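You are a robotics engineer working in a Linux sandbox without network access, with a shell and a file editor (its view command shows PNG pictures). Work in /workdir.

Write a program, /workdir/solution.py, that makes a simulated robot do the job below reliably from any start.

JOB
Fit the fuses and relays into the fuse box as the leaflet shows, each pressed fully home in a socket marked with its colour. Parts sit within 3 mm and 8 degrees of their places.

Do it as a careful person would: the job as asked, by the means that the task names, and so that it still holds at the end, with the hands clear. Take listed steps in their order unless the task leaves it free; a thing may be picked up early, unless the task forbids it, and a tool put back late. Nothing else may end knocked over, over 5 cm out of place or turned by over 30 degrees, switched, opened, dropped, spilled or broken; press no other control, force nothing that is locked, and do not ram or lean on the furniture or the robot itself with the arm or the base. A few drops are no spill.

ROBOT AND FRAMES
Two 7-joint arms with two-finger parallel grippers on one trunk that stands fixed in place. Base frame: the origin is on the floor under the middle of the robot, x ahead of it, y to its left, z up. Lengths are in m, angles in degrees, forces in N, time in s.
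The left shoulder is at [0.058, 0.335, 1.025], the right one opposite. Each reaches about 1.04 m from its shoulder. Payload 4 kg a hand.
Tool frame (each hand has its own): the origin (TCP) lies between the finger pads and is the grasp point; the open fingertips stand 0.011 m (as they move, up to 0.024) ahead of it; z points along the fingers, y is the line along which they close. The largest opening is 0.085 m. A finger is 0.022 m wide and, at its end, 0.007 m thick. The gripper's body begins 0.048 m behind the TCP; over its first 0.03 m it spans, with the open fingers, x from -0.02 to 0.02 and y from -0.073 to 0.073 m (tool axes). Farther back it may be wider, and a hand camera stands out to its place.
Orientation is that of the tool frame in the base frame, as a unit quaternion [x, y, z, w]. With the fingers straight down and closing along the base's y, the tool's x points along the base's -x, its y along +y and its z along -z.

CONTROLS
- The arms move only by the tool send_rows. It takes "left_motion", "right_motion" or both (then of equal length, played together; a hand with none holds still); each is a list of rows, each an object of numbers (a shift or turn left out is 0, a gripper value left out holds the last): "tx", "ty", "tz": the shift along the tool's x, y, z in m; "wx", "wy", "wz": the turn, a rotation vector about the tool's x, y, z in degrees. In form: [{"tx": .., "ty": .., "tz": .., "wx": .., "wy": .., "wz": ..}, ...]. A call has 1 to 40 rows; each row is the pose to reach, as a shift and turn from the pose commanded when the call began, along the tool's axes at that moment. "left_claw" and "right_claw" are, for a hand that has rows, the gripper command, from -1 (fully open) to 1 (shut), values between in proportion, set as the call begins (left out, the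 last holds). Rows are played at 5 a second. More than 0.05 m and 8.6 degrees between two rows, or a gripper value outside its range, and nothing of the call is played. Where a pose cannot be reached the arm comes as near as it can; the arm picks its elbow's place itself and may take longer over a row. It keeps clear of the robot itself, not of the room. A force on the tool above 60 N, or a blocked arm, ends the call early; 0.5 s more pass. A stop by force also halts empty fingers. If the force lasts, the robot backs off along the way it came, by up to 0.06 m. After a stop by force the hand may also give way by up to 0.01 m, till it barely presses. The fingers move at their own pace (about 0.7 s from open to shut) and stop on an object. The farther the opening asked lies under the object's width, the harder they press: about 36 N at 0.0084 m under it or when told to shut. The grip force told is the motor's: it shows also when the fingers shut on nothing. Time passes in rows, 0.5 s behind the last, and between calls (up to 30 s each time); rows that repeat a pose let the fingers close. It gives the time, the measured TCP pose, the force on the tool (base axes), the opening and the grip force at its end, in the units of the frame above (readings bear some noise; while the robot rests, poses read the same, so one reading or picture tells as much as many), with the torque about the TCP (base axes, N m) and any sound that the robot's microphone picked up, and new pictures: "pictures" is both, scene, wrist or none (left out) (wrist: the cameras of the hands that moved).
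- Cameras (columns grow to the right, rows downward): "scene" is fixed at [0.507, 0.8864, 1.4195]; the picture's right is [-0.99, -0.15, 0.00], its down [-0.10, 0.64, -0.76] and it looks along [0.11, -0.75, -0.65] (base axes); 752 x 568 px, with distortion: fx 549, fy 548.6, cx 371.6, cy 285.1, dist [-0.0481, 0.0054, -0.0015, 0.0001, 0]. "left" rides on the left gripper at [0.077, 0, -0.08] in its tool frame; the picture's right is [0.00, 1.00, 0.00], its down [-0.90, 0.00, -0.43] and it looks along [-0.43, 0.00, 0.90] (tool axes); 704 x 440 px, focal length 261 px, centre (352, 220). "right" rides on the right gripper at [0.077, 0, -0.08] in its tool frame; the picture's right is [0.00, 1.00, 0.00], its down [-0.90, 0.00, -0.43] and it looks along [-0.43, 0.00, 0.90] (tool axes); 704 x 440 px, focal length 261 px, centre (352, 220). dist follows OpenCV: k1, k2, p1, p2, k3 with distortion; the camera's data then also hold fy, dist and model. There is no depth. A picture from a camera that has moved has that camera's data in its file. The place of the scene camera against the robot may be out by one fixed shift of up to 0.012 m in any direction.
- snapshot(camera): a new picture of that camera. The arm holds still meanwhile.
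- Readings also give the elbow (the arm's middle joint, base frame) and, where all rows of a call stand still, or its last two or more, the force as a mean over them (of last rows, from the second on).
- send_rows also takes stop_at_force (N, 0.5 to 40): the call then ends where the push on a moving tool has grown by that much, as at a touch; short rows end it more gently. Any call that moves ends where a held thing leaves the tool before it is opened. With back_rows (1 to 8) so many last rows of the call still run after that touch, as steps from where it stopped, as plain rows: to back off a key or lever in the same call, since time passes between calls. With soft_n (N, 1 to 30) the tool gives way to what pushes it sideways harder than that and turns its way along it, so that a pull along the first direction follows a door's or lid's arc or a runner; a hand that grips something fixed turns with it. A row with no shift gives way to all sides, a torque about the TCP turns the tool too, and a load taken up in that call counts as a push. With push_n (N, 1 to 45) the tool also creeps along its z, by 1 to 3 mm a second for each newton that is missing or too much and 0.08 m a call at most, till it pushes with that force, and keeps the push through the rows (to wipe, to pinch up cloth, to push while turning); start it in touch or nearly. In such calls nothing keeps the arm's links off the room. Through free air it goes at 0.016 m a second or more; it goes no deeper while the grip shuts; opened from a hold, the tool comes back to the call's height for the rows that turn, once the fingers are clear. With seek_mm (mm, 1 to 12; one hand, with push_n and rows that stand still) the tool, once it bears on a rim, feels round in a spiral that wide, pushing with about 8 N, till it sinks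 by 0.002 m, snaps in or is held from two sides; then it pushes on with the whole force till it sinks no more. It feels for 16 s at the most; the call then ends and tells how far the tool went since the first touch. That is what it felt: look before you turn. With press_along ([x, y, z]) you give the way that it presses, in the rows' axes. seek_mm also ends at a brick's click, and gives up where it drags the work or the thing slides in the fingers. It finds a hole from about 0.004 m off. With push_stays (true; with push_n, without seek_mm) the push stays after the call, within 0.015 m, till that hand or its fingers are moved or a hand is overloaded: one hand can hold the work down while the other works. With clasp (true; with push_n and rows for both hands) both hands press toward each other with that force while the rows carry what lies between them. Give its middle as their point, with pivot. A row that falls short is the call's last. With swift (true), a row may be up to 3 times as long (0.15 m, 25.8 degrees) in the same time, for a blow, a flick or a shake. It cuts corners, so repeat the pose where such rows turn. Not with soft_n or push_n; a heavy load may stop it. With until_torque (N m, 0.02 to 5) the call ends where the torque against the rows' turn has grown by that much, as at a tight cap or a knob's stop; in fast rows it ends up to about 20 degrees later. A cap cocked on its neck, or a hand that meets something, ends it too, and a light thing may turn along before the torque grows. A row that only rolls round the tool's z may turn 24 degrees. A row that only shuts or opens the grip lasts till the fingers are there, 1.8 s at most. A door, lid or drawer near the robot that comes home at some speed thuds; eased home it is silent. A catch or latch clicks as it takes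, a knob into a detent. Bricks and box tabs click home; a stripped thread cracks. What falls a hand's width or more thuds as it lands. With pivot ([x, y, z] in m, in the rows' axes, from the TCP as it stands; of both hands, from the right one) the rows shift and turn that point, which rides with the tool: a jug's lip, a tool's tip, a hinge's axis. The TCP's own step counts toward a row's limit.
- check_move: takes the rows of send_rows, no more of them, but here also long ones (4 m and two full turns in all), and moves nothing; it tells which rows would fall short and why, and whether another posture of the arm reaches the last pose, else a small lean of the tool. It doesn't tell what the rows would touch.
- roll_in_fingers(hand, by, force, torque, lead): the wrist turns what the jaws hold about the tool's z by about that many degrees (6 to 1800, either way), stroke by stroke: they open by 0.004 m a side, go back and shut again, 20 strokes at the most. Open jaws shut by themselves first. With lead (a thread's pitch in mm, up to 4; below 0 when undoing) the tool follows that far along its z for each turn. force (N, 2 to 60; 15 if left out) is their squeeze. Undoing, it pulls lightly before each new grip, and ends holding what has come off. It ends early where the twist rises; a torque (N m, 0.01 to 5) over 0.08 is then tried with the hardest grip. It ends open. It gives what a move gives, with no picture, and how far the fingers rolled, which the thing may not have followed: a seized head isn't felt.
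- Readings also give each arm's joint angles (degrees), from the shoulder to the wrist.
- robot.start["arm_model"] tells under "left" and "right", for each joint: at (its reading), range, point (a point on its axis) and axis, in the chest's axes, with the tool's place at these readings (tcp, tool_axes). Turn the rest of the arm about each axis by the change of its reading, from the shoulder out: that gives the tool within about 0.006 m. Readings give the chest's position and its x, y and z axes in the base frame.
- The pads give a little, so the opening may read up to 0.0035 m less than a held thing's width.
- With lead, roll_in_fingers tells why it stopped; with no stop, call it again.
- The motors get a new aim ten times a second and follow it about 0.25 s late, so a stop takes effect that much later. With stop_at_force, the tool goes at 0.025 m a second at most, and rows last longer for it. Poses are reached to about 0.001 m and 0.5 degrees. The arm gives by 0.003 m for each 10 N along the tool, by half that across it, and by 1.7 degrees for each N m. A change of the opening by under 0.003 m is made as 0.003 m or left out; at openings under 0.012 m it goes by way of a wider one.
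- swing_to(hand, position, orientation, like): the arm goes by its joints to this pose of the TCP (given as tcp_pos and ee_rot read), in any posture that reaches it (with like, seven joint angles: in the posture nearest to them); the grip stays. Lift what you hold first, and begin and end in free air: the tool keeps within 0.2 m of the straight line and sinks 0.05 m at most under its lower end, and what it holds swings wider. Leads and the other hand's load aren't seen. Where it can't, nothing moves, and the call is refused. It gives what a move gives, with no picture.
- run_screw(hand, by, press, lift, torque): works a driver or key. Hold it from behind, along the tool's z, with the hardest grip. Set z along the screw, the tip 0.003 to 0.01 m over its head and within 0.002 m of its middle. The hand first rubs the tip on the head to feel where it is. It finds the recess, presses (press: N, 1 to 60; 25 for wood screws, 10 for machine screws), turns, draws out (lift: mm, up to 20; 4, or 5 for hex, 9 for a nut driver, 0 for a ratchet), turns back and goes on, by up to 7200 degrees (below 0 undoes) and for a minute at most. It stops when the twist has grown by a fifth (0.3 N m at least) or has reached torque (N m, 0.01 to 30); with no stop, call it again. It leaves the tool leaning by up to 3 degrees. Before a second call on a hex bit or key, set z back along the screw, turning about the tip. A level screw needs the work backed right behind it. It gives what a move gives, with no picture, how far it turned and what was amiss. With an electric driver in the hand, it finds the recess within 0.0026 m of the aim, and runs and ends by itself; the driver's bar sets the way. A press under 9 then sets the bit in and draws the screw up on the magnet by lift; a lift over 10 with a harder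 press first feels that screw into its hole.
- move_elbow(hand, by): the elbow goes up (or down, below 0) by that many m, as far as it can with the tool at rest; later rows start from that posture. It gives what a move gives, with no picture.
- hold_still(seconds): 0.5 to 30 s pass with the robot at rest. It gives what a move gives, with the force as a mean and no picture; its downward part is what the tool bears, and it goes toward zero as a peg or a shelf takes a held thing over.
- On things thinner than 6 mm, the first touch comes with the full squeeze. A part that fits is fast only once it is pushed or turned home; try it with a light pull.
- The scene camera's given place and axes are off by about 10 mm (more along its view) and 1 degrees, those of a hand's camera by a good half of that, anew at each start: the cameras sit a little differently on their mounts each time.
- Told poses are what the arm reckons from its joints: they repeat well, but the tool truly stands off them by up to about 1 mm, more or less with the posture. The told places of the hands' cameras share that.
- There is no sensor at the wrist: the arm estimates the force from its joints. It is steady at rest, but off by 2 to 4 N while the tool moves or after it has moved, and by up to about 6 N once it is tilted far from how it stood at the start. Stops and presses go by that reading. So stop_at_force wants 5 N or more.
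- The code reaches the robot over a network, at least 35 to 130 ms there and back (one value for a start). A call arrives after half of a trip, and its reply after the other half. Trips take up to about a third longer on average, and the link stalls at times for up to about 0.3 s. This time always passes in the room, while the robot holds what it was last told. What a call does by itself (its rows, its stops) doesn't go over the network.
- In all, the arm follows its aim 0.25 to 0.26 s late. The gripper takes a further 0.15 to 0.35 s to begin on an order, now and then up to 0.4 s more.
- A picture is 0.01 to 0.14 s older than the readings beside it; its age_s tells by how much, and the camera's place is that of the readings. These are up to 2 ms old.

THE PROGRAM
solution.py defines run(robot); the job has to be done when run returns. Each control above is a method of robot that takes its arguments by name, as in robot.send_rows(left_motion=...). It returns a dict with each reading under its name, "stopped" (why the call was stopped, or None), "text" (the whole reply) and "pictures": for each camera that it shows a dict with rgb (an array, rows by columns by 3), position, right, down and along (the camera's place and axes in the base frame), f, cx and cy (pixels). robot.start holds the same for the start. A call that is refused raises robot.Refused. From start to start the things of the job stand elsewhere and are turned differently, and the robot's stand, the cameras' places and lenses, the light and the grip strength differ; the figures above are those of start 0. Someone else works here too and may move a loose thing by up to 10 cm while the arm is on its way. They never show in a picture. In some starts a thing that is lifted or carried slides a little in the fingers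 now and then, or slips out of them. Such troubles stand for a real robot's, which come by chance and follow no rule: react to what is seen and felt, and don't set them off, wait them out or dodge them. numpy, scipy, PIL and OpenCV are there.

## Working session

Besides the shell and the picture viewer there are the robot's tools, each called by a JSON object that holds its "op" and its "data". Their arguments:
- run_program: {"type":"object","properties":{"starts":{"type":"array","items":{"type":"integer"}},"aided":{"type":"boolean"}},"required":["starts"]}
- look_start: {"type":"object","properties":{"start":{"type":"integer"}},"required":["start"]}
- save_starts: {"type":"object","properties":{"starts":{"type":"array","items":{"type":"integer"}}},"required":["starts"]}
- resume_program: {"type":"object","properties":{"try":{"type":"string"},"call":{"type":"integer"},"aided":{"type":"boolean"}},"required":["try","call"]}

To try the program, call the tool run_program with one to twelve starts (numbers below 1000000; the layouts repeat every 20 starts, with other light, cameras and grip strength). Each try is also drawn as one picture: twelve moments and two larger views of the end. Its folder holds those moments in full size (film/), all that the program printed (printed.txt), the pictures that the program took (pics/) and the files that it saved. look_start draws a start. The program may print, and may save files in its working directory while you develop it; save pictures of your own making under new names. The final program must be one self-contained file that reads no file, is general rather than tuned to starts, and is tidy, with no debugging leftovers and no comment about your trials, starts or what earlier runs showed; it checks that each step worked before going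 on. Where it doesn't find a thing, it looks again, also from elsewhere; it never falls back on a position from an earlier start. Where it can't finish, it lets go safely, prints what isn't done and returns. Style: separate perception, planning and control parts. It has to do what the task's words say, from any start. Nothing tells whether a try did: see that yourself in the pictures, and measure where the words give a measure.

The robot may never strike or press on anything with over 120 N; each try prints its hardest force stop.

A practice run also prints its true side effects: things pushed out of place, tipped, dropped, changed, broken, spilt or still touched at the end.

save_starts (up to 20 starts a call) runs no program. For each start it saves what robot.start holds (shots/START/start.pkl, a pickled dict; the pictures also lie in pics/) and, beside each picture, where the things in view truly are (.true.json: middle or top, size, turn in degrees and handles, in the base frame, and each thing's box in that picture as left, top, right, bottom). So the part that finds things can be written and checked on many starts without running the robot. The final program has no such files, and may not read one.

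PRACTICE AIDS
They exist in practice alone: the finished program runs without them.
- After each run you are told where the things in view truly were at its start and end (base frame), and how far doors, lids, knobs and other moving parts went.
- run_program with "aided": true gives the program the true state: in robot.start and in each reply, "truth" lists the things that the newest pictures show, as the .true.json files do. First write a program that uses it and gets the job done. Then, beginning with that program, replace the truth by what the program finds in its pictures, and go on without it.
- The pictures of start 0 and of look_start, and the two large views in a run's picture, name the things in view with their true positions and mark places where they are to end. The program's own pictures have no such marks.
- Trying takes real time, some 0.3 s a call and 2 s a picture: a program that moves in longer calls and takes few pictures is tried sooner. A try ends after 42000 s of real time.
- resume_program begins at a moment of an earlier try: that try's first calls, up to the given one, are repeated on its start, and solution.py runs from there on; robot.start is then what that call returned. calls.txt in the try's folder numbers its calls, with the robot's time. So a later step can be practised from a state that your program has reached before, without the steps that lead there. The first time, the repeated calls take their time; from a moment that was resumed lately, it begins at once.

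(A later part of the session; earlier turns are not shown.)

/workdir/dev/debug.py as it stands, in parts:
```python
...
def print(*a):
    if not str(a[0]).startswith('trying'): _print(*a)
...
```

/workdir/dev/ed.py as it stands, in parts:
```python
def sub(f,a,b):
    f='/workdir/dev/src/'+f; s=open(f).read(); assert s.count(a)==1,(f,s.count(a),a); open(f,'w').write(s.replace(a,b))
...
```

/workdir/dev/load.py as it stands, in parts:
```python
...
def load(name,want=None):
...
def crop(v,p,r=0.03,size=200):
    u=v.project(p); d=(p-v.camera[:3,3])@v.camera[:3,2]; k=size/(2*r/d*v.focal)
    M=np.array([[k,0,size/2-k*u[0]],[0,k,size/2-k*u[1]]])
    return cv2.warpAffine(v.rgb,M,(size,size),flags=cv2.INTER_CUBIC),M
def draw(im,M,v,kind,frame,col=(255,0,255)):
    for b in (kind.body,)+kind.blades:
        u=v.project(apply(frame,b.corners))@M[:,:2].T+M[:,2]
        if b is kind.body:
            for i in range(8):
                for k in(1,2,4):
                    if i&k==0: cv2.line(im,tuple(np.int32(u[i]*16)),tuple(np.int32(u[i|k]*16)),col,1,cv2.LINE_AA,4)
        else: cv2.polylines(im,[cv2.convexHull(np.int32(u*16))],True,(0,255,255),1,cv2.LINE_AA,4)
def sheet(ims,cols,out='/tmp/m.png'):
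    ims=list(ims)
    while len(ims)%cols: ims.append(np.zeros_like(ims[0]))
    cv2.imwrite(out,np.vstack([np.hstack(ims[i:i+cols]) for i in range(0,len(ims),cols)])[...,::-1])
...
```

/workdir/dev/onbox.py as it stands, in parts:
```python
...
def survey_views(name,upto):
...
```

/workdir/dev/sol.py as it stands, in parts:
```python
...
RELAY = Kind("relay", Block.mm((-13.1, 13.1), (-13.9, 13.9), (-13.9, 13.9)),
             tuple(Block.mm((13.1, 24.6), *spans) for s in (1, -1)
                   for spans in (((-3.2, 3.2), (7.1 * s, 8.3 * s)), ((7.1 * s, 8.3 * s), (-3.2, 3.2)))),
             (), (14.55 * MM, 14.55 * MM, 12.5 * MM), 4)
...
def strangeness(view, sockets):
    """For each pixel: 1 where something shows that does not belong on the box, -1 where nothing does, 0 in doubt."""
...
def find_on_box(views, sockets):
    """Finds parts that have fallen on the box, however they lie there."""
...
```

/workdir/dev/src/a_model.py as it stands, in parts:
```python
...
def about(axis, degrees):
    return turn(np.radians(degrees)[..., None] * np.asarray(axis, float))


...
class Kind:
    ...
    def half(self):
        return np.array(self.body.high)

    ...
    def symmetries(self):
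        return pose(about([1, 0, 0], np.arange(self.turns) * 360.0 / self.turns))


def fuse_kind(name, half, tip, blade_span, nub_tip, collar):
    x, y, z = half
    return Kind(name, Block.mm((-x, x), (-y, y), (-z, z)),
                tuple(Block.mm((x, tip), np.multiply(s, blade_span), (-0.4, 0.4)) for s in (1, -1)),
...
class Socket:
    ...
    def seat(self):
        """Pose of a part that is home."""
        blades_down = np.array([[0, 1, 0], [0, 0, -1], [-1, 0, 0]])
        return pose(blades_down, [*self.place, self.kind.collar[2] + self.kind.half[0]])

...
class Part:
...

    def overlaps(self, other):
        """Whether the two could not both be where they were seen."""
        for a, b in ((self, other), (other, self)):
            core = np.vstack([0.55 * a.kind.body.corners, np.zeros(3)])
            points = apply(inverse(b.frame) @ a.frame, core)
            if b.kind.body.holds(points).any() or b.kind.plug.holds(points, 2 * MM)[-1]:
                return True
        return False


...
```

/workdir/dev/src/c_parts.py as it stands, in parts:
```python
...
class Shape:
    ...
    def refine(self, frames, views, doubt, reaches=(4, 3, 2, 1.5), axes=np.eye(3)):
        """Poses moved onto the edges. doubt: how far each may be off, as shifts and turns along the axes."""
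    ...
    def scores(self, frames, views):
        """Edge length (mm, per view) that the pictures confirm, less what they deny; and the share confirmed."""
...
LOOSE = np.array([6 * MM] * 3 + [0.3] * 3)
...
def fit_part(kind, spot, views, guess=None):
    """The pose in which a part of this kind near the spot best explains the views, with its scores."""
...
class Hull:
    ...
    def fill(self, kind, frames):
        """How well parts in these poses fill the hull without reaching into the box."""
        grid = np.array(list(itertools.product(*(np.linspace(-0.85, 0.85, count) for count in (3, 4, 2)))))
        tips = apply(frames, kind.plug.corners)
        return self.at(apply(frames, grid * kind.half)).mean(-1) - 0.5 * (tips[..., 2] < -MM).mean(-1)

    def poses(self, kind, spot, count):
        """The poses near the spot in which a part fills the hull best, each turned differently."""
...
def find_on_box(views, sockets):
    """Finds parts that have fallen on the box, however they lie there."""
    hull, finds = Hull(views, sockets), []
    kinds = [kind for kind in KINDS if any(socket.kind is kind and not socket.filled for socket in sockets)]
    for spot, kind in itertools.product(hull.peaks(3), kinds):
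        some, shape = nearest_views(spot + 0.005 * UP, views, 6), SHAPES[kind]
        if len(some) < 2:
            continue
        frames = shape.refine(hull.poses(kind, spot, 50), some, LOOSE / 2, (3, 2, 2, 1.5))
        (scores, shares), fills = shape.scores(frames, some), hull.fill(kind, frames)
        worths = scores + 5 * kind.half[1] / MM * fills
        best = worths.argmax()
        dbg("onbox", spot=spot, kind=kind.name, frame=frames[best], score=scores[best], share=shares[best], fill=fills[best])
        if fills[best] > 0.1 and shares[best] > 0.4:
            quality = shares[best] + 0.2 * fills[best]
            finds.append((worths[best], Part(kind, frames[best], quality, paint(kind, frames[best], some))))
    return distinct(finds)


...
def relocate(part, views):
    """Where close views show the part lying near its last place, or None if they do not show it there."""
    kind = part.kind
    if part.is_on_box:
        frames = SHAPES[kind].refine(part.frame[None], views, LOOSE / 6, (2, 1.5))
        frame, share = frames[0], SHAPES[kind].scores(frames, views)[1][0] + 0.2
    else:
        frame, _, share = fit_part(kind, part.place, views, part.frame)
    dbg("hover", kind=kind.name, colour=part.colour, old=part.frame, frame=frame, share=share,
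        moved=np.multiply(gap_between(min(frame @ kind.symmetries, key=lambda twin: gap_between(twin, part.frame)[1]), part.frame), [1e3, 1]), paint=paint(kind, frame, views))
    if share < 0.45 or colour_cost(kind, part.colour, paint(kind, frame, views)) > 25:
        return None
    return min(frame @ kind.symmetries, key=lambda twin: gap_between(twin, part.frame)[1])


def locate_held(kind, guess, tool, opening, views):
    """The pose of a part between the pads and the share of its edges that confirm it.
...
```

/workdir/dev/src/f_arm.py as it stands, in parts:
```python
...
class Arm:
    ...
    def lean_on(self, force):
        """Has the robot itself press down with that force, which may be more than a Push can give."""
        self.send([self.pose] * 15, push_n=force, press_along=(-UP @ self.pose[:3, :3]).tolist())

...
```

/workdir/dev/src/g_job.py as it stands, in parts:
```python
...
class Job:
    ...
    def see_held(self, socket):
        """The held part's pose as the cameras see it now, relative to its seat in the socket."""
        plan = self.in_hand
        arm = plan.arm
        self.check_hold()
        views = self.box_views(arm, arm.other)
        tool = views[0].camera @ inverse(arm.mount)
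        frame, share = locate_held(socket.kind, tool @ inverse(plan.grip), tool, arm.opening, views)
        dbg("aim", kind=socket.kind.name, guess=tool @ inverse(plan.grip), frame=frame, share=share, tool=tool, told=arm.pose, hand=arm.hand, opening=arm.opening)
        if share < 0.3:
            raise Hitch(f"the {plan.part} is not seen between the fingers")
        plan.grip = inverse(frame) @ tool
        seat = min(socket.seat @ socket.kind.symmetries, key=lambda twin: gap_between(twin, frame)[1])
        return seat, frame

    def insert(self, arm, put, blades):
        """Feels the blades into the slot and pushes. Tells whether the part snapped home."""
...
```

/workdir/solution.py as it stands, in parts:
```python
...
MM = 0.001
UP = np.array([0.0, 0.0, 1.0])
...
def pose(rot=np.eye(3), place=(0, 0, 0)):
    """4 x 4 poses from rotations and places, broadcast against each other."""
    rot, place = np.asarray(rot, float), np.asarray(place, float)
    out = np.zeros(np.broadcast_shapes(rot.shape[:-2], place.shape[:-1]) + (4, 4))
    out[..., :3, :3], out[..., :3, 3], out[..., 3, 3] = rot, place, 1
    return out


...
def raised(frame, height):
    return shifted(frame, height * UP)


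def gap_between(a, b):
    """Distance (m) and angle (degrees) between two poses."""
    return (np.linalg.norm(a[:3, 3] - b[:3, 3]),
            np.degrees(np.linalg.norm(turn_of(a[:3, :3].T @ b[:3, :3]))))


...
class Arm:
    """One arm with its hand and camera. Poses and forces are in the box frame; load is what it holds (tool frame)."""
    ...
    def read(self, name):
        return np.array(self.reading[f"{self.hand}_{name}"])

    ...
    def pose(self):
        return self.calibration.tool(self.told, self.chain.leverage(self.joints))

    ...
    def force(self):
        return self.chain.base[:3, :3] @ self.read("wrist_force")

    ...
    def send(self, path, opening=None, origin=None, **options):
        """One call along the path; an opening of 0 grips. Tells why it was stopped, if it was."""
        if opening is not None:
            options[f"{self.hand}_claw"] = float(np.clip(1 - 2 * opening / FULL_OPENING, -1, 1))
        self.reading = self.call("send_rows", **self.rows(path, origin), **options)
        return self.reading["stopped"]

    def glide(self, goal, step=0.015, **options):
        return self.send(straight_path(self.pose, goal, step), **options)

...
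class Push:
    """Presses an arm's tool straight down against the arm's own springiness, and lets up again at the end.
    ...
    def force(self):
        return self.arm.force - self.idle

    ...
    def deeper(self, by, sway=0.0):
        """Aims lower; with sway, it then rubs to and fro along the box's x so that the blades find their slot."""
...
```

```bash
cd /workdir && export OMP_NUM_THREADS=1; python3 dev/evs.py 015_start17 400 1060 | sed -E 's/ ELBOW[lr][0-9]+//g; s/ ~?-?[0-9]+\.[0-9]:-?[0-9]+//g' | cut -c1-560; python3 dev/evs.py 015_start17 1500 1800 | sed -E 's/ ELBOW[lr][0-9]+//g; s/ ~?-?[0-9]+\.[0-9]:-?[0-9]+//g' | cut -c1-560; cat dev/onbox.py
```

```text
 l97 r142 aim@404 0.65 (-0.5 0.0 -1.0)(0.0 0.1 0.0)* IN miss(0.1 -0.0 1.1) l85 r84 seat 0.7 0.67 
419 FIT grey relay l (-147 -95 -12)[h-42 t60 up>h0 t30 dn] hov0.71 0.7mm 0d low z0.5 w28.0/27.8 tug5.3 DROPPED HITCH@434 the grey relay slipped out of the fingers SURVEY@450:14 SURVEY@476:14 SURVEY@524:14 SURVEY@548:14 SURVEY@596:15 
596 FIT red large fuse r (-51 -467 -23)[h92 t60 up>h90 t30 dn] hov0.83 0.9mm 0d low z0.9 w28.0/28.2 tug3.2 SWING DROPPED HITCH@628 the red large fuse slipped out of the fingers SURVEY@645:15 
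645 MOVE red large fuse l (-53 -21 27)[h-42 t10 dn>h0 t10 up] hov0.57 0.5mm 2d low z-0.4 w0.0/42.5 HITCH@655 the red large fuse could not be taken as planned SURVEY@671:15 
671 MOVE red large fuse r (-33 -35 24)[h-8 t2 dn>h-90 t0 dn] hov1.01 0.2mm 1d low z0.8 w34.3/34.1 tug4.9 lai z1.3 
690 FIT red large fuse r (57 -300 -18)[h0 t60 up>h90 t30 dn] hov0.80 0.3mm 0d low z1.2 w28.0/28.2 tug3.1 r98 l121 aim@708 0.56 (0.4 0.2 -0.4)(0.0 0.2 -0.0)* IN miss(0.6 0.4 0.2) r170 l128 seat 0.4 0.74 
720 MOVE orange large fuse r (-104 -191 -16)[h-122 t0 dn>h-90 t0 up] hov0.69 0.6mm 1d low z0.2 w34.3/34.1 tug3.3 lai z0.5 
737 FIT orange large fuse r (56 -301 -18)[h0 t60 up>h90 t30 dn] hov0.74 0.9mm 0d low z1.1 w28.0/28.2 tug3.0 DROPPED HITCH@752 the orange large fuse slipped out of the fingers SURVEY@770:13 SURVEY@796:13 SURVEY@844:13 
844 MOVE orange large fuse l (-56 -27 25)[h-87 t43 up>h-0 t18 up] hov0.85 0.8mm 0d low z0.1 w28.0/28.2 tug5.4 lai z0.6 
862 FIT orange large fuse l (116 281 -18)[h0 t60 up>h-90 t30 dn] hov0.79 0.1mm 0d low z1.2 w28.0/28.2 tug2.7 l128 r75 aim@880 0.58 (-0.3 0.0 -0.1)(-0.0 -0.0 0.0)* IN miss(0.4 0.1 -0.1) l122 r135 seat 0.4 0.79 
893 MOVE orange large fuse r (-138 -233 -16)[h102 t0 dn>h-90 t0 dn] hov0.77 0.5mm 0d low z0.6 w34.3/34.1 tug4.6 lai z0.5 
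911 FIT orange large fuse r (56 -320 -18)[h0 t60 up>h90 t30 dn] hov0.85 0.7mm 0d low z1.0 w28.0/28.2 tug3.2 r47 l106 aim@931 0.64 (0.5 0.3 0.4)(-0.0 0.1 0.0)* IN miss(0.1 0.4 1.1) r135 l104 seat 0.5 0.78 
943 MOVE blue large fuse r (-118 -372 -15)[h3 t10 up>h-45 t10 up] hov0.75 0.3mm 0d low z0.2 w23.4/39.6 tug0.1 HITCH@955 the blue large fuse could not be taken as planned SURVEY@972:11 SURVEY@996:11 SURVEY@1044:11 
1044 MOVE blue large fuse r (-110 -368 -17)[h94 t0 up>h-80 t0 up] hov0.75 0.6mm 1d low z-0.0 w34.7/39.6 tug3.1 lai z1.2
 hov0.68 0.8mm 0d low z0.9 w19.2/19.0 tug4.2 lai z0.3 
1516 FIT blue fuse l (-138 -68 -18)[h30 t60 up>h-90 t30 dn] hov0.81 0.4mm 0d low z1.2 w19.2/19.0 tug3.3 l115 r143 aim@1537 0.57 (-0.4 -0.1 -0.5)(0.0 0.0 0.0)* IN miss(0.8 -0.3 1.0) l192 r173 seat 0.3 0.67 
1548 MOVE red fuse l (7 284 -15)[h31 t0 up>h-24 t0 up] hov0.64 0.7mm 0d low z0.7 w24.8/25.4 tug4.1 lai z0.8 
1565 FIT red fuse l (-133 206 -18)[h60 t60 up>h-90 t30 dn] hov0.74 1.6mm 0d low z1.3 w19.2/19.0 tug3.9 l80 r158 aim@1583 0.54 (-0.2 -0.1 -0.2)(0.0 -0.1 -0.0)* IN miss(0.9 0.1 0.5) l162 r160 seat 0.4 0.73 SURVEY@1620:0 SURVEY@1668:0 SURVEY@1692:0
import sys; sys.path.insert(0,'/workdir/dev')
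from load import *
KN={k.name:k for k in KINDS}
def survey_views(name,upto):
    d,L=getlog(name); last=[l['n'] for l in L if l.get('tag')=='parts' and l['n']<upto]
    ns=[l['n'] for l in L if l.get('tag')=='survey' and l['n']<=upto and (not last or l['n']>last[-1])]
    job,V=load(name,want=set(ns)); S={str(s)+str(s.place):s for s in job.sockets}
    P=[l for l in L if l.get('tag')=='parts' and l['n']==upto][0]
    if 'filled' in P:
        for s,f in zip(job.sockets,P['filled']): s.filled=f
    else:
      for l in L:
        if l['n']>upto: break
        if l.get('tag')=='plan' and l['what']=='fit': put=l['put']; part=l['part']
        if l.get('tag')=='inserted' and l['snapped'] or l.get('tag')=='pressed' and l['snapped']:
            min((s for s in job.sockets if str(s)==l['socket'] and not s.filled),key=lambda s:np.linalg.norm(s.seat[:2,3]-put[:2,3])).filled=True
    for v in V: v.block([HOUSING,*box_blocks(job.sockets)])
    return job,V
if __name__=='__main__':
  ims=[]
  for a in sys.argv[1:]:
    name,upto=a.split('@'); job,V=survey_views(name,int(upto)); log=[]; sol.dbg=lambda tag,**k: log.append(k)
    t=time.time(); F=find_on_box(V,job.sockets); print(a,len(V),'%.1fs'%(time.time()-t),[(p.kind.name,(p.place*1e3).round().tolist(),round(float(p.quality),2),'%d/%d'%(np.degrees(np.angle(p.paint)),abs(p.paint)*100)) for p in F])
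    for k in log: print('    ',k['spot']*1e3,k['kind'],'%.0f %.2f %.2f'%(k['score'],k['share'],k['fill']))
    for p in F[:1] or [Part(KN[k['kind']],k['frame'],0,0) for k in log[:1]]:
        for v in (nearest_views(p.place+.005*UP,V,6)*4)[:4]:
            im,M=crop(v,p.place,0.035,200); draw(im,M,v,p.kind,p.frame); ims.append(label(im,a[9:]+' %.2f'%p.quality))
  if ims: sheet(ims,8)
```

```bash
cd /workdir && for s in 1 3 5 7 8 10 11 12 15 17; do d=runs/015_start$s; echo $s $(ls $d/pics | sed 's/_.*//' | sort -n | tail -1) $(cat $d/printed.txt | tail -1); done; export OMP_NUM_THREADS=1 OPENBLAS_NUM_THREADS=1; python3 dev/onbox.py 015_start17@450 015_start17@476 015_start17@524 015_start17@548 015_start17@645 015_start17@770 015_start17@796 015_start17@1620
```

```text
1 1586
3 1771 calls 1703 cpu 674 wall 5820 hitches 21
5 1668
7 1522
8 1503
10 1750
11 1499
12 1689
15 1642
17 1768 calls 1701 cpu 692 wall 6026 hitches 8
015_start17@450 5 1.6s []
     [63.  67.  25.5] relay 18 0.52 -0.06
     [63.  67.  25.5] large fuse -20 0.24 0.66
     [63.  67.  25.5] fuse -13 0.23 0.80
     [57.  68.5 40.5] relay 5 0.42 0.03
     [57.  68.5 40.5] large fuse -15 0.29 0.63
     [57.  68.5 40.5] fuse -10 0.26 0.77
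     [66.  68.5 10.5] relay -20 0.31 0.09
     [66.  68.5 10.5] large fuse -20 0.23 0.54
     [66.  68.5 10.5] fuse -6 0.29 0.75
015_start17@476 8 1.7s []
     [57.  64.  37.5] relay -13 0.34 -0.25
     [57.  64.  37.5] large fuse -20 0.27 0.21
     [57.  64.  37.5] fuse -2 0.37 0.55
     [70.5 82.  19.5] relay 51 0.74 -0.33
     [70.5 82.  19.5] large fuse -23 0.27 0.22
     [70.5 82.  19.5] fuse -13 0.25 0.46
015_start17@524 16 1.9s [('large fuse', [61.0, 73.0, 35.0], 0.52, '-138/4')]
     [72.  68.5 36. ] relay -0 0.39 0.02
     [72.  68.5 36. ] large fuse -10 0.33 0.49
     [72.  68.5 36. ] fuse 4 0.44 0.60
     [57.  67.  31.5] relay 9 0.45 -0.15
     [57.  67.  31.5] large fuse 6 0.43 0.44
     [57.  67.  31.5] fuse -1 0.37 0.51
     [58.5 59.5 52.5] relay -14 0.32 0.02
     [58.5 59.5 52.5] large fuse -5 0.35 0.42
     [58.5 59.5 52.5] fuse -4 0.32 0.26
015_start17@548 8 1.6s []
     [55.5 64.  39. ] relay 7 0.43 -0.28
     [55.5 64.  39. ] large fuse -23 0.24 0.31
     [55.5 64.  39. ] fuse -1 0.38 0.58
     [70.5 80.5 19.5] relay 49 0.72 -0.40
     [70.5 80.5 19.5] large fuse -22 0.25 0.23
     [70.5 80.5 19.5] fuse -13 0.24 0.50
015_start17@645 5 1.3s [('large fuse', [-57.0, -24.0, 8.0], 0.64, '1/68')]
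     [-48.  -24.5   9. ] relay -22 0.26 0.35
     [-48.  -24.5   9. ] large fuse 7 0.43 0.68
     [-48.  -24.5   9. ] fuse -14 0.27 0.76
     [-49.5 -30.5  24. ] relay -21 0.28 0.39
     [-49.5 -30.5  24. ] large fuse -17 0.29 0.72
     [-49.5 -30.5  24. ] fuse -4 0.33 0.70
     [-63. -20.   6.] relay -15 0.30 0.31
     [-63. -20.   6.] large fuse 20 0.50 0.69
     [-63. -20.   6.] fuse -20 0.22 0.70
015_start17@770 5 1.4s [('large fuse', [-56.0, -34.0, 9.0], 0.81, '20/75')]
     [-64.5 -30.5   7.5] relay -18 0.30 0.20
     [-64.5 -30.5   7.5] large fuse 19 0.50 0.62
     [-64.5 -30.5   7.5] fuse 1 0.39 0.73
     [-48.  -30.5   7.5] relay -16 0.31 0.15
     [-48.  -30.5   7.5] large fuse 22 0.51 0.70
     [-48.  -30.5   7.5] fuse 3 0.42 0.75
     [-54.  -42.5  22.5] relay -22 0.28 0.19
     [-54.  -42.5  22.5] large fuse 53 0.68 0.67
     [-54.  -42.5  22.5] fuse -0 0.37 0.67
015_start17@796 8 1.9s [('large fuse', [-56.0, -34.0, 8.0], 0.88, '33/65')]
     [-64.5 -30.5   9. ] relay -15 0.29 0.46
     [-64.5 -30.5   9. ] large fuse 52 0.72 0.69
     [-64.5 -30.5   9. ] fuse -10 0.24 0.83
     [-46.5 -27.5   6. ] relay -8 0.34 0.29
     [-46.5 -27.5   6. ] large fuse 52 0.72 0.69
     [-46.5 -27.5   6. ] fuse -7 0.30 0.79
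     [-64.5 -45.5   7.5] relay -18 0.30 0.40
     [-64.5 -45.5   7.5] large fuse 64 0.74 0.69
     [-64.5 -45.5   7.5] fuse -5 0.32 0.81
015_start17@1620 8 1.2s []
     [73.5 82.  13.5] relay -31 0.25 -0.35
     [60.  65.5 33. ] relay 1 0.40 -0.28
     [66.  80.5 28.5] relay 9 0.44 -0.37
```

```bash
cd /workdir && export OMP_NUM_THREADS=1 OPENBLAS_NUM_THREADS=1; cat dev/load.py | head -60; cat > /tmp/a.py <<'E'
import sys; sys.path.insert(0,'/workdir/dev')
from onbox import *
job,V=survey_views('015_start17',476); log=[]; sol.dbg=lambda tag,**k: log.append(k)
F=find_on_box(V,job.sockets)
k=[k for k in log if k['kind']=='relay' and k['share']>0.7][0]; ims=[]
print(k['frame'][:3,3]*1e3, k['frame'][:3,0])
for v in V:
    im,M=crop(v,k['frame'][:3,3],0.045,240); draw(im,M,v,RELAY,k['frame']); ims.append(im)
for v in V:
    s=strangeness(v,job.sockets); c=v.colour; v.colour=np.dstack([(s+1)*127]*3).astype(np.float32)
    im,M=crop(v,k['frame'][:3,3],0.045,240); ims.append(im)
sheet(ims,8)
E
python3 /tmp/a.py
```

```text
import sys,pickle,glob,json,time; sys.path.insert(0,'/workdir/dev')
from sol import *
import sol
sol.dbg=lambda *a,**k:None
np.set_printoptions(suppress=True,linewidth=180,precision=1)
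def getlog(name):
    d=glob.glob('/workdir/runs/'+name)[0]; L=pickle.load(open(d+'/log.pkl','rb'))
    files=[f for f in sorted(glob.glob(d+'/pics/*.png'),key=lambda f:int(f.split('/')[-1].split('_')[0])) if not f.split('/')[-1].startswith('000')]
    for l,f in zip([l for l in L if l.get('call')=='snapshot'],files): l['file']=f
    return d,L
class Fake:
    def __init__(s,start): s.start=start
    def snapshot(s,camera):
        p=dict(s.l['reply']['pictures'][camera]); p['rgb']=cv2.imread(s.l['file'])[...,::-1].copy(); return {'pictures':{camera:p}}
def load(name,want=None):
    d,L=getlog(name); fake=Fake(L[0]['reply']); job=Job(fake); arms={a.hand:a for a in job.arms}
    def old(a,mount,base):
        a.calibration=Calibration(base); d=inverse(CAMERA_IN_TOOL)@mount; a.calibration.state[:6]=np.r_[d[:3,3],turn_of(d[:3,:3])]; a.chain.base=base; a.mask_margin=3
    def new(l):
        a=arms[l['hand']]; a.calibration.state=l['state']; a.calibration.guessed_base=l['guessed']; a.chain.base=a.calibration.frames()[1]; a.mask_margin=3
    for l in L:
        if l.get('tag')=='calibrated': old(arms[l['hand']],l['mount'],l['base'])
    seen=set()
    for l in L:
        if l.get('tag')=='learn' and l['state'].any() and l['hand'] not in seen: new(l); seen.add(l['hand'])
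    V=[]
    for i,l in enumerate(L):
        if l.get('tag')=='learn' and l['state'].any(): new(l)
        if l.get('call') in('send_rows','swing_to','hold_still'):
            for a in arms.values():
                if a.hand+'_motion' in l['args'] or l['args'].get('hand')==a.hand: a.reading=l['reply']
        if l.get('call')=='snapshot' and 'file' in l and (want is None or l['n'] in want):
            fake.l=l; a=arms[l['args']['camera']]; v=a.look(); v.tag=L[i+1].get('tag') if i+1<len(L) else None; v.hand=a.hand; v.n=l['n']; v.tool=a.pose; v.opening=a.opening; V.append(v)
    return job,V
NAMES={'ten amp fuse':(SMALL,'red'),'fifteen amp fuse':(SMALL,'blue'),'five amp fuse':(SMALL,'tan'),'twenty amp fuse':(SMALL,'yellow'),'thirty amp fuse':(SMALL,'green'),'large forty amp fuse':(LARGE,'orange'),'large sixty amp fuse':(LARGE,'blue'),'large fifty amp fuse':(LARGE,'red'),'horn relay':(RELAY,'grey'),'fan relay':(RELAY,'green'),'fog relay':(RELAY,'yellow'),'pump relay':(RELAY,'purple')}
def truth(start,base):
    T={}
    for cam in('scene','left','right'):
        for t in json.load(open(f'/workdir/shots/{start%20}/pics/000_{cam}.true.json'))['things']:
            if t['name'] in NAMES: T[(t['name'],tuple(np.round(t['centre'],2)))]=t
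    return [dict(kind=NAMES[t['name']][0],colour=NAMES[t['name']][1],c=apply(base,np.array([t['centre']]))[0],yaw=t['yaw'],tilt=t.get('tilt',0)) for t in T.values()]
def crop(v,p,r=0.03,size=200):
    u=v.project(p); d=(p-v.camera[:3,3])@v.camera[:3,2]; k=size/(2*r/d*v.focal)
    M=np.array([[k,0,size/2-k*u[0]],[0,k,size/2-k*u[1]]])
    return cv2.warpAffine(v.rgb,M,(size,size),flags=cv2.INTER_CUBIC),M
def draw(im,M,v,kind,frame,col=(255,0,255)):
    for b in (kind.body,)+kind.blades:
        u=v.project(apply(frame,b.corners))@M[:,:2].T+M[:,2]
        if b is kind.body:
            for i in range(8):
                for k in(1,2,4):
                    if i&k==0: cv2.line(im,tuple(np.int32(u[i]*16)),tuple(np.int32(u[i|k]*16)),col,1,cv2.LINE_AA,4)
        else: cv2.polylines(im,[cv2.convexHull(np.int32(u*16))],True,(0,255,255),1,cv2.LINE_AA,4)
def sheet(ims,cols,out='/tmp/m.png'):
    ims=list(ims)
    while len(ims)%cols: ims.append(np.zeros_like(ims[0]))
    cv2.imwrite(out,np.vstack([np.hstack(ims[i:i+cols]) for i in range(0,len(ims),cols)])[...,::-1])
def label(im,t): cv2.putText(im,t,(2,12),0,0.42,(0,0,0),3); cv2.putText(im,t,(2,12),0,0.42,(255,255,0),1); return im
[61.1 73.1 25.4] [ 0.   0.1 -1. ]
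```

View /tmp/m.png

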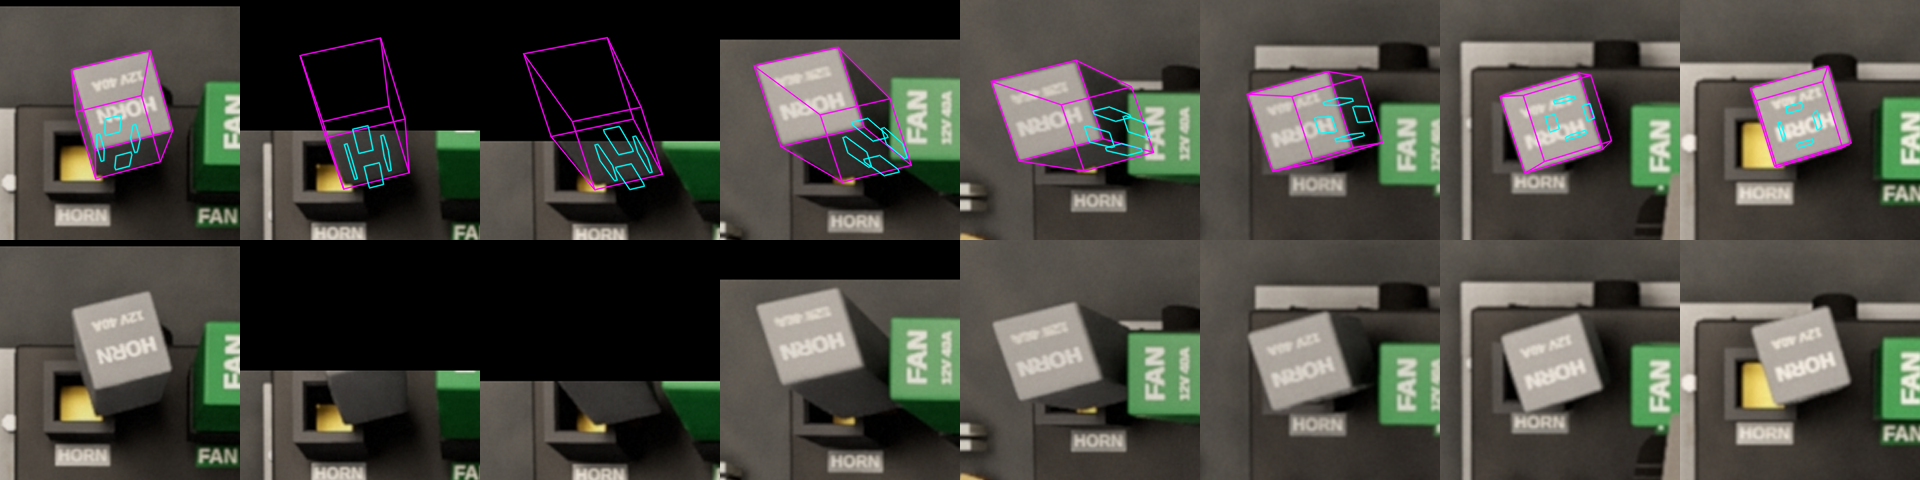

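```bash
cd /workdir && export OMP_NUM_THREADS=1; cat > dev/snaps.py <<'E'
import sys,pickle,glob,numpy as np
for pat in sys.argv[1:]:
  for d in sorted(glob.glob('/workdir/runs/'+pat)):
    try: L=pickle.load(open(d+'/log.pkl','rb'))
    except Exception: continue
    out={}; P=[]; stop=None; weak=False
    for l in L:
        if l.get('tag')=='push': P.append(l)
        if l.get('tag')=='note' and l['text']=='WEAK': weak=True
        if l.get('call')=='send_rows' and l['reply']['stopped']: stop=True
        if l.get('tag')=='aim': P=[]; stop=None
        if l.get('tag') in('inserted','pressed'):
            k=l['socket'].split(' (')[0].split(' ',1)[1]
            if P and not weak:
                f=max(p['force'][2] for p in P)
                out.setdefault(k,[]).append(('T' if l['tag']=='pressed' else '')+'%.0f'%f+('' if l['snapped'] else '!')+('s' if stop else ''))
            P=[]; stop=None; weak=False
    print(d[-12:],' | '.join(k+': '+' '.join(v) for k,v in out.items()))
E
python3 dev/snaps.py '013*' '014*' '015*'; python3 dev/evs.py 015_start3 200 420 | sed -E 's/ ELBOW[lr][0-9]+//g' | cut -c1-560
```

```text
s/013_start0 relay: 29
/013_start13 relay: 7! 4! 7!s 7!
s/013_start4 relay: 21 24 23 5! 7! 26 | large fuse: 12 20 13 20 | fuse: 13 7! 6! 18 7! 5! 5! 5! 6! 6! 6! 7! 22 7! 6! 19 16 18
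s/013_start9 relay: 22 25 29 30 | large fuse: 10
s/014_start0 relay: 24 26 27 28!s T38!s | large fuse: 21 20 12 18 | fuse: 21 11 17 17 14 11 17 12
/014_start13 relay: 32 31 25 31 | large fuse: 16 18 15 17 | fuse: 16 16 15 20 19 14 19 20 20 13
/014_start14 relay: 25 25 34!s T1! 31 28!s T34!s 27 | large fuse: 12 14 15 19 | fuse: 14 16 24 15 20 17 16 18 17 23
/014_start16 relay: 26 29 20 31 | large fuse: 11 18 12 | fuse: 12 11 18 13 19 12 10 19 15 12
s/014_start2 relay: 28 24 33 31!s 2! 2!s 8!s 31s | large fuse: 14 19 17
s/014_start4 relay: 22 22 23 32!s 3!s 4!s 5!s
s/014_start6 relay: 34 25 22 22! T22 | large fuse: 15 19 20 13 | fuse: 13 16 18 12 18 16 17 12 11 7
s/014_start9 relay: 21 29 29
/015_start17 relay: 34 27 24 | large fuse: 13 17 12 16 | fuse: 23 16 12 17 16 21 18 19! 18 13 14
s/015_start3 relay: 32 30 T28 | large fuse: 15 12! 18 15 | fuse: 15 13
 r80 l134 aim@200 0.84 (-0.3 0.1 -0.4)(0.0 -0.5 0.0) 2.3:3 ~2.9:5 3.8:9 5.2:12 5.5:15 5.9:19 6.2:23 6.7:25 7.1:30 10.8:29* IN miss(0.8 0.1 1.5) r62 l134 seat 0.9 0.83 
217 FIT green relay r (-56 -344 -16)[h6 t54 up>h0 t36 dn] hov0.71 0.3mm 1d low z0.4 w27.9/27.8 tug3.9 r76 l130 aim@239 0.77 (-0.4 -0.1 -1.0)(-0.0 -0.3 0.0) 3.7:5 ~4.8:6 WEAK 4.9:7 5.8:9 6.3:11 BLOCKED miss(0.1 -0.2 6.8) tug-0.0 r71 l169 seat 6.5 0.70 WEAK 2.2:1 4.1:1 4.2:4 4.2:7 4.4:9 PRESS(0.1 -0.3 6.8) STOP@266 PRESS(4.5 -3.3 5.5) HITCH@267 the green relay is not home in its socket SURVEY@282:16 
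282 FIT green relay r (51 28 44)[h5 t38 dn>h0 t42 dn] hov1.01 0.5mm 2d low z-0.8 w28.5/27.8 tug0.0 HITCH@296 the green relay could not be taken as planned SURVEY@313:16 
313 FIT green relay r (53 28 45)[h6 t26 dn>h0 t30 dn] hov0.99 0.9mm 2d low z-0.2 w28.5/27.8 tug-0.0 HITCH@326 the green relay could not be taken as planned SURVEY@343:16 
343 FIT green relay r (57 23 45)[h96 t39 dn>h0 t36 dn] hov0.98 0.6mm 1d low z0.5 w28.5/27.8 tug-0.0 HITCH@355 the green relay could not be taken as planned SURVEY@371:16 
371 FIT green relay l (57 35 44)[h-95 t40 dn>h0 t42 dn] hov0.94 0.9mm 1d low z0.1 w27.9/27.8 tug-0.0 HITCH@385 the green relay could not be taken as planned SURVEY@403:16 
403 FIT green relay r (54 28 45)[h9 t13 dn>h0 t18 dn] hov1.01 1.2mm 1d low z-0.4 w27.9/27.8 tug0.0 HITCH@416 the green relay could not be taken as planned
```

```bash
cd /workdir && export OMP_NUM_THREADS=1; sed -n 255,272p runs/015_start3/calls.txt | cut -c1-200; cat dev/build.py; python3 dev/build.py debug; cat >> solution.py <<'E'

def _exp(robot):
    arm = Arm(robot, 'left', pose())
    def show(t, push=None):
        print(t, 'p', (arm.pose[:3,3]*1e3).round(1), 'F', arm.force.round(1), 'M', arm.read('moment').round(2), arm.reading['stopped'], arm.reading.get('heard'), '' if push is None or push.aim is None else 'err %s' % ((push.aim-arm.pose)[:3,3]*1e3).round(1))
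    show('start'); p0 = arm.pose
    down = (-UP @ arm.pose[:3, :3]).tolist()
    arm.send([arm.pose] * 12, push_n=45, soft_n=1, press_along=down); show('soft push')
    print(arm.reading['text'][:300])
    arm.send([arm.pose] * 2); show('idle')
    arm.send([raised(arm.pose, 0.015), raised(arm.pose, 0.03)]); show('up')
    arm.send([raised(arm.pose, 0.015), raised(arm.pose, 0.03)]); show('up')
    arm.glide(raised(p0, 0.003)); arm.glide(raised(p0, 0.002)); show('back')
    with Push(arm) as push:
        for i in range(20):
            push.deeper(4*MM if push.force[2] < 28 else 2*MM)
            if push.force[2] > 20 or push.aim is None: show('deeper', push)
            if push.aim is None: break
    show('end')
    arm.glide(raised(arm.pose, 0.03))
_run = _exp
E
```

```text
255 335.1 s check_move
256 340.3 s send_rows
257 340.3 s check_move
258 343.7 s send_rows
259 344.8 s send_rows
260 345.8 s send_rows
261 346.7 s send_rows
262 347.7 s send_rows
263 348.6 s send_rows
264 349.6 s send_rows
265 350.5 s send_rows
266 354.6 s send_rows
267 356.5 s send_rows
268 356.7 s check_move
269 358.4 s send_rows
270 358.4 s snapshot
271 358.7 s check_move
272 360.0 s send_rows
import sys,glob
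files=sorted(glob.glob('/workdir/dev/src/*.py'))
src=''.join(open(f).read() for f in files)
open('/workdir/dev/sol.py','w').write(src)
for extra in sys.argv[1:]: src+=open('/workdir/dev/%s.py'%extra).read()
open('/workdir/solution.py','w').write(src)
print(len(src.splitlines()),'lines')
2343 lines
```

{"op": "resume_program", "data": {"try": "015_start3", "call": 265}}

```text
start 3: the program ran to its end; ended at 376 s after 21 calls; force stops 0; side effects: none; picture: runs/016_start3/film.png
truly, at the start (base frame, m): ten amp fuse middle [0.756, 0.269, 0.748], turned -131.0 degrees; fifteen amp fuse middle [0.766, 0.236, 0.748], turned 18.0 degrees; five amp fuse middle [0.821, -0.018, 0.748], turned 160.0 degrees; twenty amp fuse middle [0.769, 0.347, 0.748], turned -50.0 degrees; thirty amp fuse middle [0.659, 0.374, 0.748], turned -168.0 degrees; fifteen amp fuse middle [0.554, 0.287, 0.748], turned -7.0 degrees; ten amp fuse middle [0.802, 0.363, 0.748], turned 45.0 degrees; thirty amp fuse middle [0.789, 0.406, 0.743], turned 66.0 degrees; five amp fuse middle [0.801, 0.315, 0.748], turned -65.0 degrees; twenty amp fuse middle [0.515, 0.172, 0.743], turned 127.0 degrees; large forty amp fuse middle [0.583, -0.413, 0.749], turned 77.0 degrees; large sixty amp fuse middle [0.558, -0.308, 0.749], turned -167.0 degrees; large fifty amp fuse middle [0.776, -0.31, 0.749], turned 177.0 degrees; large forty amp fuse middle [0.584, -0.348, 0.749], turned -87.0 degrees; horn relay middle [0.511, -0.429, 0.755], turned -156.0 degrees; fan relay middle [0.651, -0.371, 0.759], turned 5.0 degrees
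truly, at the end (base frame, m): ten amp fuse middle [0.756, 0.269, 0.748], turned -131.0 degrees; fifteen amp fuse middle [0.767, 0.236, 0.748], turned 18.0 degrees; five amp fuse middle [0.566, 0.113, 0.748], turned 106.0 degrees; twenty amp fuse middle [0.769, 0.347, 0.748], turned -50.0 degrees; thirty amp fuse middle [0.659, 0.374, 0.748], turned -168.0 degrees; fifteen amp fuse middle [0.554, 0.287, 0.748], turned -7.0 degrees; ten amp fuse middle [0.802, 0.363, 0.748], turned 45.0 degrees; thirty amp fuse middle [0.789, 0.406, 0.743], turned 66.0 degrees; five amp fuse middle [0.801, 0.315, 0.748], turned -65.0 degrees; twenty amp fuse middle [0.515, 0.172, 0.743], turned 127.0 degrees; large forty amp fuse middle [0.583, -0.413, 0.749], turned 77.0 degrees; large sixty amp fuse middle [0.558, -0.308, 0.749], turned -167.0 degrees; large fifty amp fuse middle [0.776, -0.31, 0.749], turned 177.0 degrees; large forty amp fuse middle [0.585, -0.348, 0.749], turned -87.0 degrees; horn relay middle [0.511, -0.429, 0.755], turned -156.0 degrees; fan relay middle [0.742, 0.0, 0.804], turned -180.0 degrees
start p [745.2  -1.6 855.1] F [-4.4  2.5  0. ] M [-0.33 -0.66  0.35] None None 
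soft push p [745.7  -1.  849.1] F [-4.2  1.7  4.1] M [-0.14 -0.28  0.27] stopped in row 12 (left hand): the arm was blocked; the commanded pose is now the measured one snap 
clock: 354.0
left_tcp_pos: [0.7457, -0.001, 0.8491]
left_ee_rot: [0.974, -0.177, 0.136, 0.029]
left_wrist_force: [-4.2, 1.7, 4.1]
left_mean force: [-5.38, 3.27, 29.61]
left_moment: [-0.14, -0.28, 0.27]
left_opening: 0.0
left_grasp_force: 33.6
left_joint angles: [39.3, 65.5, 44.3, 43.2, -43.5, 66.1, 
idle p [745.8  -1.  849. ] F [-4.   1.7  4.2] M [-0.14 -0.24  0.21] None None 
up p [746.2  -1.4 878.2] F [-0.8  1.5 -2.2] M [-0.28 -0.21 -0.1 ] None None 
up p [746.7  -1.4 908. ] F [-1.   1.1 -1.6] M [-0.3  -0.22  0.06] None None 
back p [745.1  -1.5 857. ] F [-1.9  2.7  0.2] M [-0.4  -0.24  0.21] None None 
deeper p [744.8  -1.5 849.2] F [-2.6  3.2 21.8] M [-0.22 -0.14  0.12] None None err [ -3.4   0.9 -20.2]
deeper p [744.7  -1.5 849.2] F [-4.6  4.1 26.5] M [-0.19 -0.01  0.15] None None err [ -3.7   1.1 -24.2]
deeper p [744.8  -1.7 849.2] F [-3.5  3.8 30.9] M [-0.22  0.04  0.26] None None err [ -5.2   2.1 -28.2]
deeper p [744.7  -1.6 849.1] F [-3.3  3.2 32.7] M [-0.2   0.07  0.28] None None err [ -6.    2.6 -30.1]
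deeper p [744.6  -1.5 849.1] F [-1.7  3.  34.1] M [-0.24 -0.06  0.16] None None err [ -6.6   2.7 -32.1]
deeper p [744.7  -1.5 849.1] F [-2.7  3.4 36.8] M [-0.27  0.01  0.02] None None err [ -6.6   2.9 -34.1]
deeper p [744.8  -1.7 849.1] F [-3.3  1.5 38. ] M [-0.1  -0.21  0.1 ] None None err [ -7.2   3.5 -36.1]
deeper p [745.   -1.6 849.4] F [-3.5  1.8  3.6] M [-0.33 -0.11  0.1 ] stopped in row 2 (left hand): the arm was blocked; the commanded pose is now the measured one None 
end p [745.   -1.6 849.4] F [-3.5  1.8  3.6] M [-0.33 -0.11  0.1 ] stopped in row 2 (left hand): the arm was blocked; the commanded pose is now the measured one None 
calls 21 cpu 1 wall 53 hitches 0
```

```bash
cd /workdir && export OMP_NUM_THREADS=1; python3 dev/build.py debug; cat >> solution.py <<'E'

def _exp(robot):
    arm = Arm(robot, 'left', pose())
    def show(t, push=None):
        print(t, 'p', (arm.pose[:3,3]*1e3).round(1), 'turn %.1f' % gap_between(arm.pose, p0)[1], 'F', arm.force.round(1), 'mean', arm.reading.get('left_mean force'), str(arm.reading['stopped'])[:50], arm.reading.get('heard'), arm.reading['clock'])
    p0 = arm.pose; show('start')
    down = (-UP @ arm.pose[:3, :3]).tolist()
    for n, f in ((15, 45), (40, 45), (15, 30)):
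        arm.send([arm.pose] * n, push_n=f, soft_n=1, press_along=down); show('soft push')
    arm.send([arm.pose] * 2); show('idle')
    arm.send([raised(arm.pose, 0.015), raised(arm.pose, 0.03)]); show('up')
    arm.send([raised(arm.pose, 0.015), raised(arm.pose, 0.03)]); show('up')
_run = _exp
E
```

```text
2343 lines
```

{"op": "resume_program", "data": {"try": "015_start3", "call": 265}}

```text
start 3: the program ran to its end; ended at 370 s after 6 calls; force stops 0; side effects: none; picture: runs/017_start3/film.png
truly, at the start (base frame, m): ten amp fuse middle [0.756, 0.269, 0.748], turned -131.0 degrees; fifteen amp fuse middle [0.766, 0.236, 0.748], turned 18.0 degrees; five amp fuse middle [0.821, -0.018, 0.748], turned 160.0 degrees; twenty amp fuse middle [0.769, 0.347, 0.748], turned -50.0 degrees; thirty amp fuse middle [0.659, 0.374, 0.748], turned -168.0 degrees; fifteen amp fuse middle [0.554, 0.287, 0.748], turned -7.0 degrees; ten amp fuse middle [0.802, 0.363, 0.748], turned 45.0 degrees; thirty amp fuse middle [0.789, 0.406, 0.743], turned 66.0 degrees; five amp fuse middle [0.801, 0.315, 0.748], turned -65.0 degrees; twenty amp fuse middle [0.515, 0.172, 0.743], turned 127.0 degrees; large forty amp fuse middle [0.583, -0.413, 0.749], turned 77.0 degrees; large sixty amp fuse middle [0.558, -0.308, 0.749], turned -167.0 degrees; large fifty amp fuse middle [0.776, -0.31, 0.749], turned 177.0 degrees; large forty amp fuse middle [0.584, -0.348, 0.749], turned -87.0 degrees; horn relay middle [0.511, -0.429, 0.755], turned -156.0 degrees; fan relay middle [0.651, -0.371, 0.759], turned 5.0 degrees
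truly, at the end (base frame, m): ten amp fuse middle [0.756, 0.269, 0.748], turned -131.0 degrees; fifteen amp fuse middle [0.767, 0.236, 0.748], turned 18.0 degrees; five amp fuse middle [0.566, 0.113, 0.748], turned 106.0 degrees; twenty amp fuse middle [0.769, 0.347, 0.748], turned -50.0 degrees; thirty amp fuse middle [0.659, 0.374, 0.748], turned -168.0 degrees; fifteen amp fuse middle [0.554, 0.287, 0.748], turned -7.0 degrees; ten amp fuse middle [0.802, 0.363, 0.748], turned 45.0 degrees; thirty amp fuse middle [0.789, 0.406, 0.743], turned 66.0 degrees; five amp fuse middle [0.801, 0.315, 0.748], turned -65.0 degrees; twenty amp fuse middle [0.515, 0.172, 0.743], turned 127.0 degrees; large forty amp fuse middle [0.583, -0.413, 0.749], turned 77.0 degrees; large sixty amp fuse middle [0.558, -0.308, 0.749], turned -167.0 degrees; large fifty amp fuse middle [0.776, -0.31, 0.749], turned 177.0 degrees; large forty amp fuse middle [0.584, -0.348, 0.749], turned -87.0 degrees; horn relay middle [0.511, -0.429, 0.755], turned -156.0 degrees; fan relay middle [0.742, 0.0, 0.804], turned 180.0 degrees
start p [745.2  -1.6 855.1] turn 0.0 F [-4.4  2.5  0. ] mean None None None 350.5
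soft push p [746.1  -1.4 848.9] turn 3.8 F [-2.7  0.5  3.8] mean [-3.94, 2.66, 32.31] stopped in row 15 (left hand): the arm was blocked snap 354.6
soft push p [ 7.443e+02 -8.000e-01  8.494e+02] turn 1.4 F [-3.   0.6  1.6] mean [0.05, 0.54, 40.82] stopped in row 40 (left hand): the arm was blocked None 363.6
soft push p [ 7.444e+02 -8.000e-01  8.492e+02] turn 1.5 F [-0.5  0.3 29.6] mean [-3.02, 1.39, 24.91] None None 367.2
idle p [ 7.444e+02 -8.000e-01  8.492e+02] turn 1.5 F [-0.6  0.2 29.6] mean [-0.6, 0.23, 29.6] None None 368.2
up p [739.1   1.6 849.4] turn 1.6 F [-1.3  0.5 -0.2] mean None None None 369.1
up p [738.9   2.2 878.9] turn 1.8 F [-2.   0.8 -0.4] mean None None None 370.1
calls 6 cpu 0 wall 52 hitches 0
```

```bash
cd /workdir && export OMP_NUM_THREADS=1 OPENBLAS_NUM_THREADS=1; cat dev/ed.py; cat > /tmp/e.py <<'E'
import sys; sys.path.insert(0,'/workdir/dev')
from ed import *
sub('f_arm.py','''        """Has the robot itself press down with that force, which may be more than a Push can give."""
        self.send([self.pose] * 15, push_n=force, press_along=(-UP @ self.pose[:3, :3]).tolist())''',
'''        """Has the robot itself press down with that force, which may be more than a Push can give, yielding sideways."""
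        self.send([self.pose] * 18, push_n=force, soft_n=1, press_along=(-UP @ self.pose[:3, :3]).tolist())''')
sub('a_model.py','''    def overlaps(self, other):''','''    def stands_in(self, socket):
        """Whether its blades are in the socket."""
        offset = self.place - socket.seat[:3, 3]
        return (np.hypot(*offset[:2]) < 3 * MM and offset[2] < self.kind.blade_length - MM
                and gap_between(self.kind.twin_near(socket.seat, self.frame), self.frame)[1] < 10)

    def overlaps(self, other):''')
sub('a_model.py','''        return pose(about([1, 0, 0], np.arange(self.turns) * 360.0 / self.turns))
''','''        return pose(about([1, 0, 0], np.arange(self.turns) * 360.0 / self.turns))

    def twin_near(self, frame, other):
        """Of the poses that look the same as frame, the one turned least against the other pose."""
        return min(frame @ self.symmetries, key=lambda twin: gap_between(twin, other)[1])
''')
sub('c_parts.py','''    return min(frame @ kind.symmetries, key=lambda twin: gap_between(twin, part.frame)[1])


def locate_held''','''    return kind.twin_near(frame, part.frame)


def locate_held''')
sub('g_job.py','''        seat = min(socket.seat @ socket.kind.symmetries, key=lambda twin: gap_between(twin, frame)[1])
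        return seat, frame''','''        return socket.kind.twin_near(socket.seat, frame), frame''')
sub('c_parts.py','''        frames = shape.refine(hull.poses(kind, spot, 50), some, LOOSE / 2, (3, 2, 2, 1.5))
        (scores, shares), fills = shape.scores(frames, some), hull.fill(kind, frames)
        worths = scores + 5 * kind.half[1] / MM * fills
''','''        frames = np.concatenate([hull.poses(kind, spot, 50), fit_part(kind, spot, some)[0][None]])
        frames = shape.refine(frames, some, LOOSE / 2, (3, 2, 2, 1.5))
        (scores, shares), fills = shape.scores(frames, some), hull.fill(kind, frames)
        fills = np.where(shares > 0.62, np.maximum(fills, 0.3), fills)
        worths = scores + 5 * kind.half[1] / MM * fills
''')
sub('c_parts.py','''    """Finds parts that have fallen on the box, however they lie there."""''','''    """Finds parts that have fallen on the box, however they lie there.

    Faces as dark as the box leave holes in the hull, so a clear match of the edges makes up for those.
    """''')
E
python3 /tmp/e.py; python3 dev/build.py debug; python3 dev/onbox.py 015_start17@450 015_start17@476 015_start17@524 015_start17@548 015_start17@645 015_start17@770 015_start17@1620 015_start17@1668 015_start17@204 015_start17@372 015_start3@282 | grep -v '^ '
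```

```text
def sub(f,a,b):
    f='/workdir/dev/src/'+f; s=open(f).read(); assert s.count(a)==1,(f,s.count(a),a); open(f,'w').write(s.replace(a,b))
def cut(f,a,b,new):
    """replace from the start of a up to (not including) b; b=None: to the end"""
    f='/workdir/dev/src/'+f; s=open(f).read(); assert s.count(a)==1,(f,s.count(a),a); i=s.index(a); j=len(s) if b is None else s.index(b,i+1)
    open(f,'w').write(s[:i]+new+s[j:])
2357 lines
015_start17@450 5 4.5s [('relay', [61.0, 73.0, 25.0], 0.82, '-137/4')]
015_start17@476 8 3.7s [('relay', [61.0, 73.0, 25.0], 0.8, '-138/4')]
015_start17@524 16 3.6s [('relay', [61.0, 73.0, 25.0], 0.81, '-137/4')]
015_start17@548 8 3.7s [('relay', [61.0, 73.0, 26.0], 0.78, '-138/4')]
015_start17@645 5 3.3s [('large fuse', [-56.0, -25.0, 4.0], 0.84, '1/68')]
015_start17@770 5 3.4s [('large fuse', [-56.0, -34.0, 9.0], 0.81, '20/75')]
015_start17@1620 8 2.3s [('relay', [62.0, 73.0, 26.0], 0.79, '-138/4')]
015_start17@1668 16 1.9s [('relay', [62.0, 73.0, 26.0], 0.85, '-137/3')]
015_start17@204 5 0.4s []
015_start17@372 5 0.2s []
015_start3@282 5 3.9s [('relay', [56.0, 29.0, 30.0], 0.88, '133/54')]
```

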